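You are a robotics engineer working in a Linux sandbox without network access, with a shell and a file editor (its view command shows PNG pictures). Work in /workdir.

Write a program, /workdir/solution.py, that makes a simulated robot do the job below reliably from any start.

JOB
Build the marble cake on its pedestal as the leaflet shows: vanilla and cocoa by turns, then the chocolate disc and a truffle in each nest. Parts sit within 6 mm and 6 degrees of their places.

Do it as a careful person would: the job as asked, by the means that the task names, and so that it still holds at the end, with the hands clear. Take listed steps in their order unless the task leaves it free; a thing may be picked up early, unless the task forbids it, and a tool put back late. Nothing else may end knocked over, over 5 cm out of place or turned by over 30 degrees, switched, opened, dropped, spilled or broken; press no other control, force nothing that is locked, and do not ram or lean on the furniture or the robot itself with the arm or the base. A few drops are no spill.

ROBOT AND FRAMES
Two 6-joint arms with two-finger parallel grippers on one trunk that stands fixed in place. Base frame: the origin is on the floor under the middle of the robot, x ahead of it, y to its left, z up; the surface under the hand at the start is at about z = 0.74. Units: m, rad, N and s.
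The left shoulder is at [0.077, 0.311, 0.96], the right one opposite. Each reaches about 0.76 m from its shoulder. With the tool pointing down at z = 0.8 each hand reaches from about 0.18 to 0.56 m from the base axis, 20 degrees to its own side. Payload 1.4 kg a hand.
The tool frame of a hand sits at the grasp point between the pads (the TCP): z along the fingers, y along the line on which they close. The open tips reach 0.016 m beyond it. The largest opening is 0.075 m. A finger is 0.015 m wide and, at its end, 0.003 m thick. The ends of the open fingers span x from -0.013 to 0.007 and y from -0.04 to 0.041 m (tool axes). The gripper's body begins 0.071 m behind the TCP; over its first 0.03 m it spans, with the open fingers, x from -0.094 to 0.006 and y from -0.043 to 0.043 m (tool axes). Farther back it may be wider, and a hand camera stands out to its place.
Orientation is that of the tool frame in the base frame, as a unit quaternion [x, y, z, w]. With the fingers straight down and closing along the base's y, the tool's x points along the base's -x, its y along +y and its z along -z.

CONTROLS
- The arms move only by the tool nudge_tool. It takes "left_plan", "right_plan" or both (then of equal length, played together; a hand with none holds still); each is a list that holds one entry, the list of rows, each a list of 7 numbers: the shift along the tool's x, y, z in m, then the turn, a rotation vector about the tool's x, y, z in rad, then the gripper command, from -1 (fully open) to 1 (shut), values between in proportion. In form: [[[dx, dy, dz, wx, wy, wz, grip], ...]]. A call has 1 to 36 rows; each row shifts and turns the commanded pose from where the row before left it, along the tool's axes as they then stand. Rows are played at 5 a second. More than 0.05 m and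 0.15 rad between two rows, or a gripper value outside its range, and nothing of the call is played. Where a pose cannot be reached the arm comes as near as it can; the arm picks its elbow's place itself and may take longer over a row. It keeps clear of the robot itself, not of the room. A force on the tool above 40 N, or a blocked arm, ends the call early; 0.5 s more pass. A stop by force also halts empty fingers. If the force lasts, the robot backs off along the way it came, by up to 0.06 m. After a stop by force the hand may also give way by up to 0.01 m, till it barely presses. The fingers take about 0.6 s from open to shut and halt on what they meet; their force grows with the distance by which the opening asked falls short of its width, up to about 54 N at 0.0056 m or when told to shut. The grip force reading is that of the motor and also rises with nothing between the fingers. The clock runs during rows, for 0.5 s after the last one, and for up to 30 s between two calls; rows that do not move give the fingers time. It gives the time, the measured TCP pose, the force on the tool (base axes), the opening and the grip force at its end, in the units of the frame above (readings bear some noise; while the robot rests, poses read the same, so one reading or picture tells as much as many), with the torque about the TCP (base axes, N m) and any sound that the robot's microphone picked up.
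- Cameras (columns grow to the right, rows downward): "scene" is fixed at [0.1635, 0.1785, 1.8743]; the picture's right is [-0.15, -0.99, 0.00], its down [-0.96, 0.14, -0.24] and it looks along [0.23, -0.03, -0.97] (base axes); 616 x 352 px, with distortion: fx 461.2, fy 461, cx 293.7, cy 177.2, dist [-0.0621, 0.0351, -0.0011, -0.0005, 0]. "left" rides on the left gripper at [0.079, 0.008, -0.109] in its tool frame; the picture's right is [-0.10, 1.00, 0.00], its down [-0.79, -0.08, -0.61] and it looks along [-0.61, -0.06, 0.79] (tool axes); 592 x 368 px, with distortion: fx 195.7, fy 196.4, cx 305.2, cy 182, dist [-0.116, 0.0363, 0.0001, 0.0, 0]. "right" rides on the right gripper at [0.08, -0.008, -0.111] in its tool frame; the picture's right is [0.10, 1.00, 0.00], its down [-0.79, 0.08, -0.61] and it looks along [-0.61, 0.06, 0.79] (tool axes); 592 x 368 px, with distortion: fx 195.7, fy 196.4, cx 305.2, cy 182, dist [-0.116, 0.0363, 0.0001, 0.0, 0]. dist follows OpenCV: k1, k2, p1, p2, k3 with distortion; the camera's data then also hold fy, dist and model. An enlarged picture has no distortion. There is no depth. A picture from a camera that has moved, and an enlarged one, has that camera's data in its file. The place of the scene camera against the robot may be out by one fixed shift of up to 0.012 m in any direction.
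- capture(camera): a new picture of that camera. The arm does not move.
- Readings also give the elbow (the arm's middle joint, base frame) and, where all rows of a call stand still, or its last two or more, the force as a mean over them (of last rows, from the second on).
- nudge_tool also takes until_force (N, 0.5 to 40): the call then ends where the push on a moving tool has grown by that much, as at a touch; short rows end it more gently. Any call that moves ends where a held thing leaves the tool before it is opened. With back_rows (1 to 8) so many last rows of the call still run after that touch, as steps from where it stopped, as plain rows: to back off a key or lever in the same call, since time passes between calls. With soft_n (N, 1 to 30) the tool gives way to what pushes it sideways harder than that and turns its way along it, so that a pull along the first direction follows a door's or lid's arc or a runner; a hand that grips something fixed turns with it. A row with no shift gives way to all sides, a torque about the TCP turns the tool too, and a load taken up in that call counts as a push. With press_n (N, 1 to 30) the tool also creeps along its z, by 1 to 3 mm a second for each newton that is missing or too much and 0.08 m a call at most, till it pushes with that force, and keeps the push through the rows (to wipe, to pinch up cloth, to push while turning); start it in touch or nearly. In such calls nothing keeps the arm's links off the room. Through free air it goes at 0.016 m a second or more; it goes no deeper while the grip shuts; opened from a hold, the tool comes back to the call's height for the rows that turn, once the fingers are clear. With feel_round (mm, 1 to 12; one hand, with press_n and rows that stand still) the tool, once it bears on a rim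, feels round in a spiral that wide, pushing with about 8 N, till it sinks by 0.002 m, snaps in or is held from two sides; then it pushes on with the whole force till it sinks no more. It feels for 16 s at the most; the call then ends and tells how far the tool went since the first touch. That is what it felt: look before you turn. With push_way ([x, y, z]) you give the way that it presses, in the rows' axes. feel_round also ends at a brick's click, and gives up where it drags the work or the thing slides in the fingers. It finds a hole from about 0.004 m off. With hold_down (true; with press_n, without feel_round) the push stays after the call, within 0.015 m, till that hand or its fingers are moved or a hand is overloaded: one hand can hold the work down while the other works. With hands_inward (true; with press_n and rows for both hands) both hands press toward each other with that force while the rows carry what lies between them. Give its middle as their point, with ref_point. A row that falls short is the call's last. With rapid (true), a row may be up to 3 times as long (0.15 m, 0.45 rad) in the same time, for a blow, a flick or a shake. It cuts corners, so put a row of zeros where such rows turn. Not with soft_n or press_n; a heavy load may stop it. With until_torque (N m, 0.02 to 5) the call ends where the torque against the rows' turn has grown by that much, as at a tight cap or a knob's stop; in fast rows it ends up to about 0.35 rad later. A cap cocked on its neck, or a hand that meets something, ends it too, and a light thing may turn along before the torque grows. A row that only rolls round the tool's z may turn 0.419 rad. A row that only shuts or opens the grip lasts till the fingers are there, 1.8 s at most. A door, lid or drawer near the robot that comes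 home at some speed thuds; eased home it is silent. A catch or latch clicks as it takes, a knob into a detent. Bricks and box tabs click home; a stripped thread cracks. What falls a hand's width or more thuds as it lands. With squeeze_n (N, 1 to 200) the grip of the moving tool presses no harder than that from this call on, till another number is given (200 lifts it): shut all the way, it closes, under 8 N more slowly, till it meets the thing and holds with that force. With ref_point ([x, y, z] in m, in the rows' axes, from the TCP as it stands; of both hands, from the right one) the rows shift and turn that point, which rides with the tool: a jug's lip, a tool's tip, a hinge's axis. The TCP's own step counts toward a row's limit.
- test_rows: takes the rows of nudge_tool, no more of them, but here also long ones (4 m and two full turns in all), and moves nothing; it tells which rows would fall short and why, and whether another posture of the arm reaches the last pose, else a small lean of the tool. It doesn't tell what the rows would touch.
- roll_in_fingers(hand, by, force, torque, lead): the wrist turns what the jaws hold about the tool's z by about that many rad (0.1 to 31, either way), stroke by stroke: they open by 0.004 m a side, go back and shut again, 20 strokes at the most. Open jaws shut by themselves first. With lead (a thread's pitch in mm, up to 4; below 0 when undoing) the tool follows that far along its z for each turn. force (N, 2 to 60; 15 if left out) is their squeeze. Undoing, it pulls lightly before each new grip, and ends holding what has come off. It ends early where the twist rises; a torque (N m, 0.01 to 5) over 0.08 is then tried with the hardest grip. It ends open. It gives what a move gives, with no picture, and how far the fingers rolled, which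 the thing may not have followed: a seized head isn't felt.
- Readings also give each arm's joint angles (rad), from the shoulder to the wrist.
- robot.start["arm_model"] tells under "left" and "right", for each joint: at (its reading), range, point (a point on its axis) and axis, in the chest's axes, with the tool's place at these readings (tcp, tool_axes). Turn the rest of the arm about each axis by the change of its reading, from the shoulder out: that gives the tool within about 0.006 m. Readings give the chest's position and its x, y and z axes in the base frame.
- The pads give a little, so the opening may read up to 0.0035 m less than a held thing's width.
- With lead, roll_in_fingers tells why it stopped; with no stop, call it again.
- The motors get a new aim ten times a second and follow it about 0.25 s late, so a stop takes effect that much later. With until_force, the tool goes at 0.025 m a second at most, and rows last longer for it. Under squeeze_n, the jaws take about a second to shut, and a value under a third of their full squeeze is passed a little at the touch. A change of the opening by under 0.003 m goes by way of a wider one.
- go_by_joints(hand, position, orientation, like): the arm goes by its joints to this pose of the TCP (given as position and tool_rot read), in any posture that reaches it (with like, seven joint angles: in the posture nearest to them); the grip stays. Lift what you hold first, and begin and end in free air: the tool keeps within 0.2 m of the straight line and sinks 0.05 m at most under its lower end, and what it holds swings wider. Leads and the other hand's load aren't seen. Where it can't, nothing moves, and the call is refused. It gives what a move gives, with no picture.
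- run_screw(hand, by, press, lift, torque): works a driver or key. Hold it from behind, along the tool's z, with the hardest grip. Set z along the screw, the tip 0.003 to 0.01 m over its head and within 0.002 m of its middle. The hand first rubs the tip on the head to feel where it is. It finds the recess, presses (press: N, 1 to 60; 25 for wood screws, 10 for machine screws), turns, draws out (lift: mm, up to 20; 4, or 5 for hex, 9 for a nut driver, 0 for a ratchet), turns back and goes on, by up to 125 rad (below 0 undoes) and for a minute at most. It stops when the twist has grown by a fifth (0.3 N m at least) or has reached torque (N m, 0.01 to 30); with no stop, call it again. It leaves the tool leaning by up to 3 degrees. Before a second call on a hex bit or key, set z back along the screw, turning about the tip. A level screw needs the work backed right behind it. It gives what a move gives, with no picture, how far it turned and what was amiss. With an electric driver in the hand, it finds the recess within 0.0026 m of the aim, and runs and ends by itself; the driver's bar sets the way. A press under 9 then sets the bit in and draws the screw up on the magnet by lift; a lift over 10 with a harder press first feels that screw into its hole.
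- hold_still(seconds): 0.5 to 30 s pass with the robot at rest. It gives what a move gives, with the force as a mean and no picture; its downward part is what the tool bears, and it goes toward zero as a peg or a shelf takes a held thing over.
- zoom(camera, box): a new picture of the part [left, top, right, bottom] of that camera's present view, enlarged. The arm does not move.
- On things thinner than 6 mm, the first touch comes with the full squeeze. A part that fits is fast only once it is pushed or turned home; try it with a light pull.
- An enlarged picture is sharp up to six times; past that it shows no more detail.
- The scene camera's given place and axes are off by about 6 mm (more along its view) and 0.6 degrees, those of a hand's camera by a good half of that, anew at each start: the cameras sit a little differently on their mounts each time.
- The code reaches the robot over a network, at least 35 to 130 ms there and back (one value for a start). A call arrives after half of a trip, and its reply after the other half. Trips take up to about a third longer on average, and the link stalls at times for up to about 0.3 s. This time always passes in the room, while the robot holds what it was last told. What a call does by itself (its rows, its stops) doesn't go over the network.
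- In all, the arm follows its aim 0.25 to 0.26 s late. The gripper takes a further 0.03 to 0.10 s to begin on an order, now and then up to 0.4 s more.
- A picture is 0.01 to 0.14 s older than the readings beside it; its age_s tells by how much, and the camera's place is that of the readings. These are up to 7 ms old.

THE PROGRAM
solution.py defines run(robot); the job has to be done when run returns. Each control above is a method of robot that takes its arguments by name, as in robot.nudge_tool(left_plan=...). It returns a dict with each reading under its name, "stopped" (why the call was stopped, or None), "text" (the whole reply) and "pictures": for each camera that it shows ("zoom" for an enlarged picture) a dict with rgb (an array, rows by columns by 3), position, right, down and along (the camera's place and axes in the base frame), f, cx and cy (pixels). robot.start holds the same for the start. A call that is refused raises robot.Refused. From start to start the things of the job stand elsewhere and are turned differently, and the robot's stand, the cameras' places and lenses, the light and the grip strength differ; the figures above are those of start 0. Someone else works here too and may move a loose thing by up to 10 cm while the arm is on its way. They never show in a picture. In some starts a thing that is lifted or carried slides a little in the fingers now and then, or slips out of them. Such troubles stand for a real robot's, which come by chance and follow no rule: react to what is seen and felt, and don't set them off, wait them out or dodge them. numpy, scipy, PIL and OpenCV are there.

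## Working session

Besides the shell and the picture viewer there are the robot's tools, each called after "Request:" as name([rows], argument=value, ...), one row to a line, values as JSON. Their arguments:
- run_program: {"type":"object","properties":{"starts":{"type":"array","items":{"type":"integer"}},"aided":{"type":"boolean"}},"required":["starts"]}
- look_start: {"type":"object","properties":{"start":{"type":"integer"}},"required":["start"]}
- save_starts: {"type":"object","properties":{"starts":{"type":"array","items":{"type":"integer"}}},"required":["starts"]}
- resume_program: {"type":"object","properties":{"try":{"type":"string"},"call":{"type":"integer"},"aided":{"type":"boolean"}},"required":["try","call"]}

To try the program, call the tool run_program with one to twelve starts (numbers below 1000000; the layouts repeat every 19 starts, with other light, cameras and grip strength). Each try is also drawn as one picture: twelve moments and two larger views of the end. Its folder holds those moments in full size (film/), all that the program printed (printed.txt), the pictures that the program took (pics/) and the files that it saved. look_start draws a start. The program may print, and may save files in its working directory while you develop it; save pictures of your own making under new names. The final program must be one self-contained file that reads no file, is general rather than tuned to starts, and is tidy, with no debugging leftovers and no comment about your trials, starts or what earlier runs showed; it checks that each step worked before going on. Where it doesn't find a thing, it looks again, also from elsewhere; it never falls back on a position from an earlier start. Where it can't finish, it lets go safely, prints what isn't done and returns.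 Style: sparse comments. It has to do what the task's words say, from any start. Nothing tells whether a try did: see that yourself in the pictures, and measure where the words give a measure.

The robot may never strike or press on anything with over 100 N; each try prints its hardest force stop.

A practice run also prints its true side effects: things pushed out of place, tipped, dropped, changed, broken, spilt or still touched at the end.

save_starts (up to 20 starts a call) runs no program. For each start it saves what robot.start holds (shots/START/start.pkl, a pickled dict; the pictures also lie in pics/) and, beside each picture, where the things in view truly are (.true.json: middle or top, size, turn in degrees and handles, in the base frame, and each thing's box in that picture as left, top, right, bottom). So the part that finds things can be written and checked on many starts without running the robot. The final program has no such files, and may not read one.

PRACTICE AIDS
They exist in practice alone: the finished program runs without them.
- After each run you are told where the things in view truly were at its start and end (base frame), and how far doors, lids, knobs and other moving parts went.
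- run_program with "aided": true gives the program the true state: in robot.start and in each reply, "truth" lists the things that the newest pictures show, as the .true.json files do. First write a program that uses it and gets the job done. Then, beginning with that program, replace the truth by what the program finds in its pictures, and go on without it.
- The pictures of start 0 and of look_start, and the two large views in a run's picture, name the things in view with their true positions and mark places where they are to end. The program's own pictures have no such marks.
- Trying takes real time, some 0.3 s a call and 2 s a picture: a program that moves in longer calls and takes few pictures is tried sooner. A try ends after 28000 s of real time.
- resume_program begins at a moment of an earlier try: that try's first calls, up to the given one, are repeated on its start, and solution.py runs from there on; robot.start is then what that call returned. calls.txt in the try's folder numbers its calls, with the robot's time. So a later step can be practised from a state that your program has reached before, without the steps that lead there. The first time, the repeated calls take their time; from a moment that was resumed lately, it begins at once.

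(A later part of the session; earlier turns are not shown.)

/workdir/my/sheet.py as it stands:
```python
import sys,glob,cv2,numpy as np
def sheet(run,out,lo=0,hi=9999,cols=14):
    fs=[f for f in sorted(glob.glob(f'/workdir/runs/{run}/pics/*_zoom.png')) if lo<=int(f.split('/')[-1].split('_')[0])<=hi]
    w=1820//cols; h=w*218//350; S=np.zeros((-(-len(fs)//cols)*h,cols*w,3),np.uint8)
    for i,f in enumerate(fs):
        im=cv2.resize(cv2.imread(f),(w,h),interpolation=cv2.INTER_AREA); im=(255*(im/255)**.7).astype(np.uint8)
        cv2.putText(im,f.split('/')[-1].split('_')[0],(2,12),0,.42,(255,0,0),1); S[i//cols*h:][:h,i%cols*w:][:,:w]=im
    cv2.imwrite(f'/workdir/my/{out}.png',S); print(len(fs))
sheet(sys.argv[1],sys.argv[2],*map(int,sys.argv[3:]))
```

View /workdir/my/d.png

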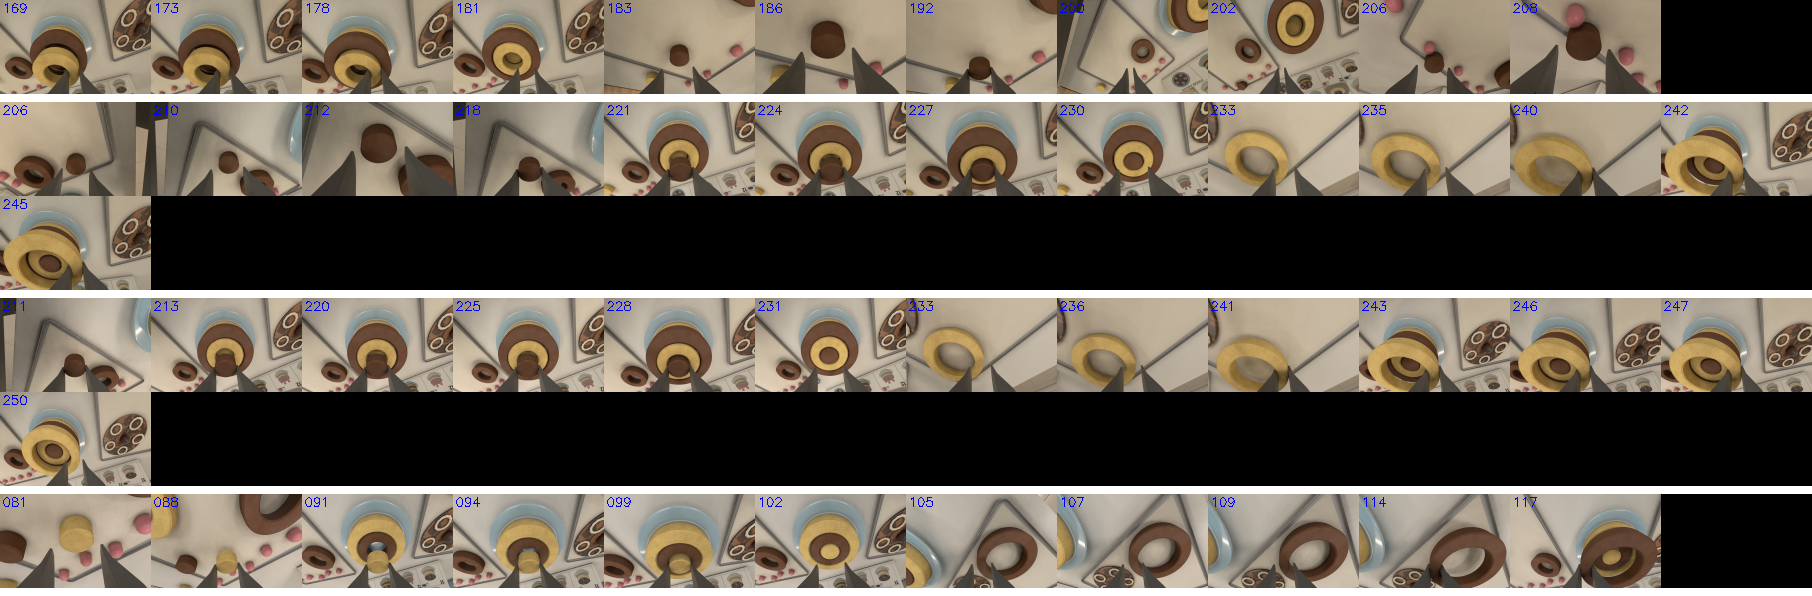

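Request:
run_program(starts=[148,149,150,151,152,153,154], aided=false)

```text
start 148: the program ran to its end; ended at 712 s after 530 calls; force stops 0; side effects: none; picture: runs/025_start148/film.png
truly, at the start (base frame, m): cake pedestal middle [0.484, 0.205, 0.76], turned -90.0 degrees; large vanilla ring middle [0.385, 0.566, 0.758], turned -90.0 degrees; small cocoa ring middle [0.359, 0.025, 0.758], turned -90.0 degrees; vanilla core middle [0.314, 0.183, 0.754], turned -23.0 degrees; large cocoa ring middle [0.384, 0.41, 0.758], turned -90.0 degrees; small vanilla ring middle [0.454, -0.284, 0.754], turned -98.0 degrees; cocoa core middle [0.51, -0.079, 0.758], turned -136.0 degrees; large vanilla ring middle [0.541, 0.565, 0.758], turned -90.0 degrees; small cocoa ring middle [0.479, 0.025, 0.758], turned -90.0 degrees; vanilla core middle [0.367, -0.184, 0.758], turned -135.0 degrees; marbled chocolate disc middle [0.54, 0.409, 0.761], turned -90.0 degrees; pink truffle middle [0.572, 0.047, 0.755], turned -90.0 degrees; pink truffle middle [0.572, -0.008, 0.755], turned -90.0 degrees; pink truffle middle [0.585, -0.051, 0.755], turned -99.0 degrees; pink truffle middle [0.58, -0.127, 0.755], turned 134.0 degrees; pink truffle middle [0.572, -0.173, 0.755], turned -90.0 degrees
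truly, at the end (base frame, m): cake pedestal middle [0.484, 0.205, 0.76], turned -90.0 degrees; large vanilla ring middle [0.483, 0.205, 0.794], turned -134.0 degrees; small cocoa ring middle [0.484, 0.205, 0.794], turned -60.0 degrees; vanilla core middle [0.483, 0.206, 0.794], turned -7.0 degrees; large cocoa ring middle [0.482, 0.205, 0.822], turned -120.0 degrees; small vanilla ring middle [0.484, 0.205, 0.822], turned -53.0 degrees; cocoa core middle [0.483, 0.204, 0.822], turned -90.0 degrees; large vanilla ring middle [0.482, 0.204, 0.85], turned -91.0 degrees; small cocoa ring middle [0.483, 0.205, 0.85], turned -45.0 degrees; vanilla core middle [0.484, 0.204, 0.85], turned -79.0 degrees; marbled chocolate disc middle [0.483, 0.205, 0.881], turned -90.0 degrees; pink truffle middle [0.497, 0.25, 0.881], turned -44.0 degrees; pink truffle middle [0.446, 0.232, 0.881], turned -60.0 degrees; pink truffle middle [0.528, 0.206, 0.881], turned -8.0 degrees; pink truffle middle [0.446, 0.177, 0.881], turned 178.0 degrees; pink truffle middle [0.498, 0.161, 0.881], turned -30.0 degrees

start 149: the program ran to its end; ended at 674 s after 512 calls; force stops 0; side effects: none; picture: runs/025_start149/film.png
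truly, at the start (base frame, m): cake pedestal middle [0.434, 0.205, 0.76], turned -90.0 degrees; large vanilla ring middle [0.326, 0.558, 0.758], turned -90.0 degrees; small cocoa ring middle [0.309, 0.025, 0.758], turned -90.0 degrees; vanilla core middle [0.464, -0.292, 0.754], turned 144.0 degrees; large cocoa ring middle [0.326, 0.402, 0.758], turned -90.0 degrees; small vanilla ring middle [0.309, -0.095, 0.758], turned -90.0 degrees; cocoa core middle [0.458, -0.186, 0.758], turned 46.0 degrees; large vanilla ring middle [0.482, 0.558, 0.758], turned -90.0 degrees; small cocoa ring middle [0.429, 0.025, 0.758], turned -90.0 degrees; vanilla core middle [0.372, -0.324, 0.754], turned -84.0 degrees; marbled chocolate disc middle [0.482, 0.402, 0.761], turned -90.0 degrees; pink truffle middle [0.515, 0.039, 0.755], turned -31.0 degrees; pink truffle middle [0.522, -0.008, 0.755], turned -90.0 degrees; pink truffle middle [0.522, -0.063, 0.755], turned -90.0 degrees; pink truffle middle [0.522, -0.118, 0.755], turned -90.0 degrees; pink truffle middle [0.522, -0.173, 0.755], turned -90.0 degrees
truly, at the end (base frame, m): cake pedestal middle [0.434, 0.205, 0.76], turned -90.0 degrees; large vanilla ring middle [0.433, 0.206, 0.794], turned -152.0 degrees; small cocoa ring middle [0.433, 0.205, 0.794], turned -49.0 degrees; vanilla core middle [0.434, 0.203, 0.85], turned -142.0 degrees; large cocoa ring middle [0.434, 0.206, 0.822], turned -105.0 degrees; small vanilla ring middle [0.434, 0.205, 0.822], turned -60.0 degrees; cocoa core middle [0.433, 0.204, 0.822], turned 107.0 degrees; large vanilla ring middle [0.434, 0.204, 0.85], turned -134.0 degrees; small cocoa ring middle [0.434, 0.203, 0.85], turned -71.0 degrees; vanilla core middle [0.434, 0.205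, 0.794], turned -33.0 degrees; marbled chocolate disc middle [0.434, 0.205, 0.881], turned -89.0 degrees; pink truffle middle [0.447, 0.248, 0.881], turned -33.0 degrees; pink truffle middle [0.398, 0.233, 0.881], turned -33.0 degrees; pink truffle middle [0.481, 0.205, 0.881], turned -28.0 degrees; pink truffle middle [0.397, 0.178, 0.881], turned -60.0 degrees; pink truffle middle [0.449, 0.162, 0.881], turned -43.0 degrees

start 150: the program ran to its end; ended at 663 s after 502 calls; force stops 0; side effects: none; picture: runs/025_start150/film.png
truly, at the start (base frame, m): cake pedestal middle [0.367, 0.158, 0.76], turned -92.0 degrees; large vanilla ring middle [0.283, 0.511, 0.758], turned -90.0 degrees; small cocoa ring middle [0.259, -0.025, 0.758], turned -90.0 degrees; vanilla core middle [0.355, -0.348, 0.754], turned -97.0 degrees; large cocoa ring middle [0.284, 0.355, 0.758], turned -90.0 degrees; small vanilla ring middle [0.259, -0.145, 0.758], turned -90.0 degrees; cocoa core middle [0.279, -0.307, 0.754], turned -130.0 degrees; large vanilla ring middle [0.439, 0.512, 0.758], turned -90.0 degrees; small cocoa ring middle [0.379, -0.025, 0.758], turned -90.0 degrees; vanilla core middle [0.409, -0.115, 0.758], turned 160.0 degrees; marbled chocolate disc middle [0.44, 0.356, 0.761], turned -90.0 degrees; pink truffle middle [0.472, -0.003, 0.755], turned -90.0 degrees; pink truffle middle [0.494, -0.073, 0.755], turned 81.0 degrees; pink truffle middle [0.472, -0.113, 0.755], turned -90.0 degrees; pink truffle middle [0.472, -0.168, 0.755], turned -90.0 degrees; pink truffle middle [0.472, -0.223, 0.755], turned -90.0 degrees
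truly, at the end (base frame, m): cake pedestal middle [0.367, 0.158, 0.76], turned -92.0 degrees; large vanilla ring middle [0.367, 0.158, 0.794], turned -151.0 degrees; small cocoa ring middle [0.368, 0.158, 0.794], turned -45.0 degrees; large cocoa ring middle [0.367, 0.157, 0.822], turned -179.0 degrees; small vanilla ring middle [0.368, 0.158, 0.822], turned -48.0 degrees; large vanilla ring middle [0.367, 0.158, 0.85], turned -148.0 degrees; small cocoa ring middle [0.367, 0.157, 0.85], turned -73.0 degrees; vanilla core middle [0.368, 0.158, 0.794], turned -138.0 degrees; marbled chocolate disc middle [0.367, 0.158, 0.881], turned -89.0 degrees; pink truffle middle [0.381, 0.202, 0.881], turned -89.0 degrees; pink truffle middle [0.329, 0.184, 0.881], turned 126.0 degrees; pink truffle middle [0.412, 0.159, 0.881], turned -29.0 degrees; pink truffle middle [0.329, 0.131, 0.881], turned -47.0 degrees; pink truffle middle [0.383, 0.115, 0.881], turned -28.0 degrees; large ring tray middle [0.362, 0.434, 0.745], turned -90.0 degrees; small ring tray middle [0.354, -0.113, 0.745], turned -90.0 degrees

start 151: the program ran to its end; ended at 603 s after 449 calls; force stops 0; side effects: none; picture: runs/025_start151/film.png
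truly, at the start (base frame, m): cake pedestal middle [0.434, 0.255, 0.76], turned -90.0 degrees; large vanilla ring middle [0.328, 0.636, 0.758], turned -95.0 degrees; small cocoa ring middle [0.309, 0.075, 0.758], turned -90.0 degrees; vanilla core middle [0.423, -0.054, 0.758], turned -177.0 degrees; large cocoa ring middle [0.314, 0.481, 0.758], turned -95.0 degrees; small vanilla ring middle [0.309, -0.045, 0.758], turned -90.0 degrees; cocoa core middle [0.518, -0.201, 0.754], turned -179.0 degrees; large vanilla ring middle [0.484, 0.622, 0.758], turned -95.0 degrees; small cocoa ring middle [0.429, 0.075, 0.758], turned -90.0 degrees; vanilla core middle [0.402, -0.245, 0.754], turned 147.0 degrees; marbled chocolate disc middle [0.47, 0.467, 0.761], turned -95.0 degrees; pink truffle middle [0.522, 0.097, 0.755], turned -90.0 degrees; pink truffle middle [0.522, 0.042, 0.755], turned -90.0 degrees; pink truffle middle [0.522, -0.013, 0.755], turned -90.0 degrees; pink truffle middle [0.522, -0.068, 0.755], turned -90.0 degrees; pink truffle middle [0.522, -0.123, 0.755], turned -90.0 degrees
truly, at the end (base frame, m): cake pedestal middle [0.434, 0.255, 0.76], turned -90.0 degrees; large vanilla ring middle [0.433, 0.254, 0.794], turned 175.0 degrees; small cocoa ring middle [0.433, 0.254, 0.794], turned -61.0 degrees; vanilla core middle [0.434, 0.255, 0.794], turned -132.0 degrees; large cocoa ring middle [0.434, 0.254, 0.822], turned -140.0 degrees; small vanilla ring middle [0.434, 0.254, 0.822], turned -45.0 degrees; cocoa core middle [0.434, 0.255, 0.822], turned -104.0 degrees; large vanilla ring middle [0.434, 0.255, 0.85], turned -111.0 degrees; small cocoa ring middle [0.435, 0.254, 0.85], turned -60.0 degrees; vanilla core middle [0.434, 0.254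, 0.85], turned -126.0 degrees; marbled chocolate disc middle [0.434, 0.255, 0.881], turned -90.0 degrees; pink truffle middle [0.447, 0.299, 0.881], turned -74.0 degrees; pink truffle middle [0.396, 0.282, 0.881], turned -60.0 degrees; pink truffle middle [0.397, 0.228, 0.881], turned 29.0 degrees; pink truffle middle [0.481, 0.257, 0.881], turned -62.0 degrees; pink truffle middle [0.448, 0.211, 0.881], turned -29.0 degrees

start 152: the program ran to its end; ended at 593 s after 456 calls; force stops 0; side effects: none; picture: runs/025_start152/film.png
truly, at the start (base frame, m): cake pedestal middle [0.411, 0.264, 0.76], turned -86.0 degrees; large vanilla ring middle [0.327, 0.619, 0.758], turned -88.0 degrees; small cocoa ring middle [0.309, 0.075, 0.758], turned -90.0 degrees; vanilla core middle [0.426, -0.028, 0.758], turned -90.0 degrees; large cocoa ring middle [0.332, 0.463, 0.758], turned -88.0 degrees; small vanilla ring middle [0.325, -0.112, 0.758], turned -21.0 degrees; cocoa core middle [0.505, -0.257, 0.754], turned 73.0 degrees; large vanilla ring middle [0.482, 0.624, 0.758], turned -88.0 degrees; small cocoa ring middle [0.429, 0.075, 0.758], turned -90.0 degrees; vanilla core middle [0.391, -0.219, 0.754], turned -15.0 degrees; marbled chocolate disc middle [0.488, 0.468, 0.761], turned -88.0 degrees; pink truffle middle [0.515, 0.08, 0.755], turned -76.0 degrees; pink truffle middle [0.522, 0.042, 0.755], turned -90.0 degrees; pink truffle middle [0.522, -0.013, 0.755], turned -90.0 degrees; pink truffle middle [0.497, -0.067, 0.755], turned 140.0 degrees; pink truffle middle [0.503, -0.148, 0.755], turned 176.0 degrees
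truly, at the end (base frame, m): cake pedestal middle [0.411, 0.264, 0.76], turned -86.0 degrees; large vanilla ring middle [0.411, 0.265, 0.794], turned -180.0 degrees; small cocoa ring middle [0.411, 0.263, 0.794], turned -45.0 degrees; vanilla core middle [0.41, 0.264, 0.794], turned -61.0 degrees; large cocoa ring middle [0.41, 0.265, 0.822], turned -148.0 degrees; small vanilla ring middle [0.411, 0.265, 0.822], turned 41.0 degrees; cocoa core middle [0.412, 0.265, 0.822], turned 162.0 degrees; large vanilla ring middle [0.411, 0.264, 0.85], turned -147.0 degrees; small cocoa ring middle [0.41, 0.265, 0.85], turned -59.0 degrees; vanilla core middle [0.412, 0.266, 0.85], turned 62.0 degrees; marbled chocolate disc middle [0.41, 0.263, 0.881], turned -88.0 degrees; pink truffle middle [0.423, 0.308, 0.881], turned -8.0 degrees; pink truffle middle [0.371, 0.289, 0.881], turned -74.0 degrees; pink truffle middle [0.457, 0.265, 0.881], turned -16.0 degrees; pink truffle middle [0.373, 0.234, 0.881], turned 154.0 degrees; pink truffle middle [0.425, 0.221, 0.881], turned -142.0 degrees

start 153: the program ran to its end; ended at 656 s after 484 calls; force stops 0; side effects: none; picture: runs/025_start153/film.png
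truly, at the start (base frame, m): cake pedestal middle [0.484, 0.205, 0.76], turned -90.0 degrees; large vanilla ring middle [0.36, 0.572, 0.758], turned -91.0 degrees; small cocoa ring middle [0.359, 0.025, 0.758], turned -90.0 degrees; vanilla core middle [0.342, 0.177, 0.754], turned 91.0 degrees; large cocoa ring middle [0.356, 0.416, 0.758], turned -91.0 degrees; small vanilla ring middle [0.346, -0.294, 0.754], turned -87.0 degrees; cocoa core middle [0.42, -0.091, 0.758], turned 94.0 degrees; large vanilla ring middle [0.516, 0.569, 0.758], turned -91.0 degrees; small cocoa ring middle [0.479, 0.025, 0.758], turned -90.0 degrees; vanilla core middle [0.515, -0.247, 0.754], turned -28.0 degrees; marbled chocolate disc middle [0.512, 0.413, 0.761], turned -91.0 degrees; pink truffle middle [0.554, 0.039, 0.755], turned 17.0 degrees; pink truffle middle [0.572, -0.008, 0.755], turned -90.0 degrees; pink truffle middle [0.572, -0.063, 0.755], turned -90.0 degrees; pink truffle middle [0.572, -0.118, 0.755], turned -90.0 degrees; pink truffle middle [0.572, -0.173, 0.755], turned -90.0 degrees
truly, at the end (base frame, m): cake pedestal middle [0.484, 0.205, 0.76], turned -90.0 degrees; large vanilla ring middle [0.484, 0.204, 0.794], turned -139.0 degrees; small cocoa ring middle [0.484, 0.205, 0.794], turned -61.0 degrees; vanilla core middle [0.485, 0.205, 0.794], turned 106.0 degrees; large cocoa ring middle [0.483, 0.204, 0.822], turned -137.0 degrees; small vanilla ring middle [0.484, 0.204, 0.822], turned -13.0 degrees; cocoa core middle [0.484, 0.203, 0.822], turned 124.0 degrees; large vanilla ring middle [0.483, 0.205, 0.85], turned -122.0 degrees; small cocoa ring middle [0.483, 0.206, 0.85], turned -62.0 degrees; vanilla core middle [0.482, 0.207, 0.85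], turned 49.0 degrees; marbled chocolate disc middle [0.486, 0.204, 0.881], turned -89.0 degrees; pink truffle middle [0.501, 0.248, 0.881], turned 33.0 degrees; pink truffle middle [0.45, 0.231, 0.881], turned -40.0 degrees; pink truffle middle [0.532, 0.204, 0.881], turned -60.0 degrees; pink truffle middle [0.45, 0.177, 0.881], turned -76.0 degrees; pink truffle middle [0.501, 0.16, 0.881], turned -43.0 degrees

start 154: the program ran to its end; ended at 675 s after 478 calls; force stops 0; side effects: none; picture: runs/025_start154/film.png
truly, at the start (base frame, m): cake pedestal middle [0.427, 0.167, 0.76], turned -93.0 degrees; large vanilla ring middle [0.306, 0.518, 0.758], turned -90.0 degrees; small cocoa ring middle [0.309, -0.025, 0.758], turned -90.0 degrees; vanilla core middle [0.273, 0.156, 0.754], turned -131.0 degrees; large cocoa ring middle [0.307, 0.362, 0.758], turned -90.0 degrees; small vanilla ring middle [0.309, -0.145, 0.758], turned -90.0 degrees; cocoa core middle [0.486, -0.335, 0.754], turned 42.0 degrees; large vanilla ring middle [0.462, 0.519, 0.758], turned -90.0 degrees; small cocoa ring middle [0.427, -0.103, 0.758], turned 113.0 degrees; vanilla core middle [0.287, -0.296, 0.754], turned -78.0 degrees; marbled chocolate disc middle [0.463, 0.363, 0.761], turned -90.0 degrees; pink truffle middle [0.522, -0.003, 0.755], turned -90.0 degrees; pink truffle middle [0.522, -0.058, 0.755], turned -90.0 degrees; pink truffle middle [0.522, -0.113, 0.755], turned -90.0 degrees; pink truffle middle [0.522, -0.168, 0.755], turned -90.0 degrees; pink truffle middle [0.532, -0.206, 0.755], turned -93.0 degrees
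truly, at the end (base frame, m): cake pedestal middle [0.427, 0.167, 0.76], turned -93.0 degrees; large vanilla ring middle [0.427, 0.166, 0.794], turned -152.0 degrees; small cocoa ring middle [0.427, 0.167, 0.794], turned -77.0 degrees; vanilla core middle [0.426, 0.166, 0.794], turned -85.0 degrees; large cocoa ring middle [0.426, 0.166, 0.822], turned -163.0 degrees; small vanilla ring middle [0.427, 0.166, 0.822], turned -55.0 degrees; cocoa core middle [0.426, 0.166, 0.822], turned 115.0 degrees; large vanilla ring middle [0.427, 0.167, 0.85], turned -152.0 degrees; small cocoa ring middle [0.427, 0.169, 0.85], turned 116.0 degrees; vanilla core middle [0.427, 0.167, 0.85], turned 57.0 degrees; marbled chocolate disc middle [0.427, 0.166, 0.881], turned -162.0 degrees; pink truffle middle [0.441, 0.209, 0.881], turned -15.0 degrees; pink truffle middle [0.39, 0.194, 0.881], turned -60.0 degrees; pink truffle middle [0.474, 0.166, 0.881], turned -29.0 degrees; pink truffle middle [0.389, 0.14, 0.881], turned -123.0 degrees; pink truffle middle [0.442, 0.122, 0.881], turned -46.0 degrees
```

```bash
cd /workdir; for d in runs/025_*; do echo $d go_by=$(grep -c go_by $d/calls.txt) printed=$(wc -c < $d/printed.txt) same=$(cmp -s $d/solution.py solution.py && echo y) at: $(grep go_by $d/calls.txt | awk '{print $1}' | tr '\n' ' '); done; python my/sheet.py 025_start150 a 205 340 12; grep -n "^import\|^from\|open(\|truth" solution.py; grep -n "#" solution.py | cut -c1-150
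```

```text
runs/025_start148 go_by=4 printed=0 same=y at: 1 8 527 529
runs/025_start149 go_by=4 printed=0 same=y at: 1 8 509 511
runs/025_start150 go_by=4 printed=0 same=y at: 1 8 499 501
runs/025_start151 go_by=4 printed=0 same=y at: 1 8 446 448
runs/025_start152 go_by=4 printed=0 same=y at: 1 8 453 455
runs/025_start153 go_by=4 printed=0 same=y at: 1 8 481 483
runs/025_start154 go_by=4 printed=0 same=y at: 1 8 475 477
41
6:import itertools
7:from collections import Counter, namedtuple
8:from contextlib import suppress
9:from operator import attrgetter, itemgetter
11:import cv2
12:import numpy as np
13:from numpy.linalg import inv, norm
14:from scipy.spatial.transform import Rotation
27:# Geometry. A twist is a shift of a frame's origin followed by a rotation vector, in base axes.
109:# Shapes. A thing's frame lies in the middle of its underside.
243:# Sections of a finger in the tool frame: z, the span in x, the span in y beyond the pad.
251:MOTOR = lattice(np.linspace(-0.02, 0.1, 8), np.linspace(-0.035, 0.035, 5), (-0.035, 0))  # from the wrist
269:# Seeing.
272:PINKNESS = np.array([10.0, -20.0, 10.0])  # weighs a step in pink above a nest's step in brightness
404:        rim = outline.inner == BLUE  # the thin line painted on the pedestal is not its edge
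423:        known[:6, :6], known[6, 6] = inv(prior), 1.5e-4 ** -2  # the seventh unknown widens the outline
447:# Moving.
449:# For each joint: how far it stops short of its command, its shortest slip, and its link's play.
454:# Spread of the reading errors: joint zeros, tool twist, base twist, sag and a part that drifts.
614:                for arm in (self, self.other):  # a stop resets both commanded poses
700:# Knowing where things are. Spreads are standard deviations of a twist.
712:# Ways in which a hold changes: a slide any way, a slide downward, a turn, and a handicap.
755:        self.ground = np.full(GRID.shape[:2], np.nan)  # contrast of the bare surface: high on a tray's rim
945:        rolled = thing.kind is TRUFFLE and thing.last_pose is not None  # only its whole outline tells its stance
1007:# The job. Tolerances are for a twist: across twice, height, tilt twice, turn.
1015:# Places to look from: the hand, its swing and its distance from the shoulder.
1050:    # What belongs where
1071:    # Planning
1154:    # Moves
1286:            end[:2, 3] = world.pedestal.pose[:2, 3]  # draws a layer that lies off centre back to the middle
1328:    # The course of the work
```

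View /workdir/my/a.png

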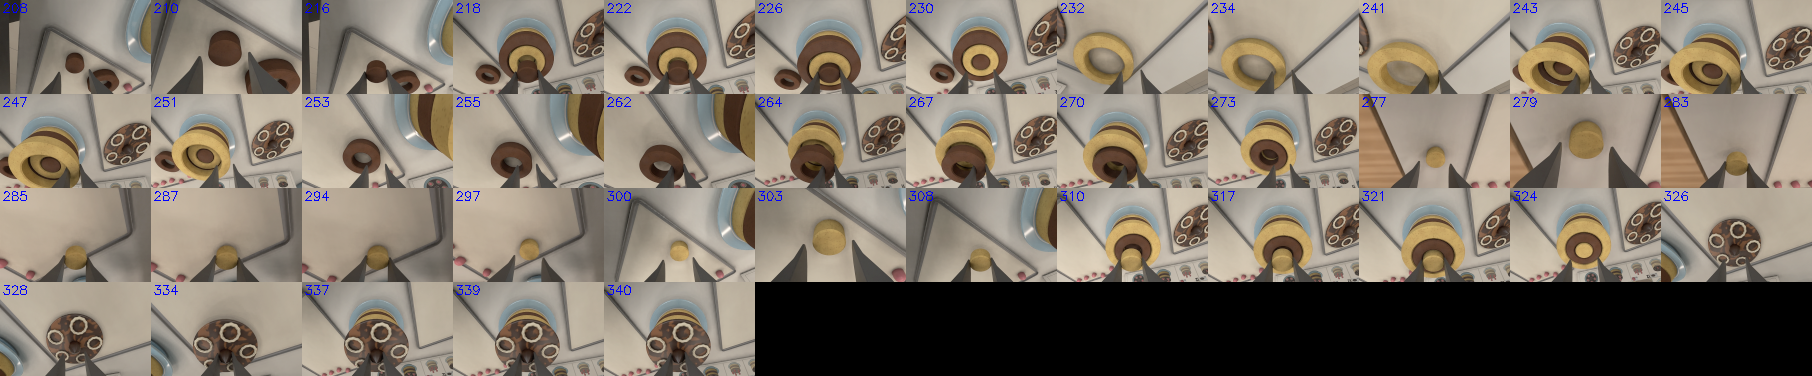

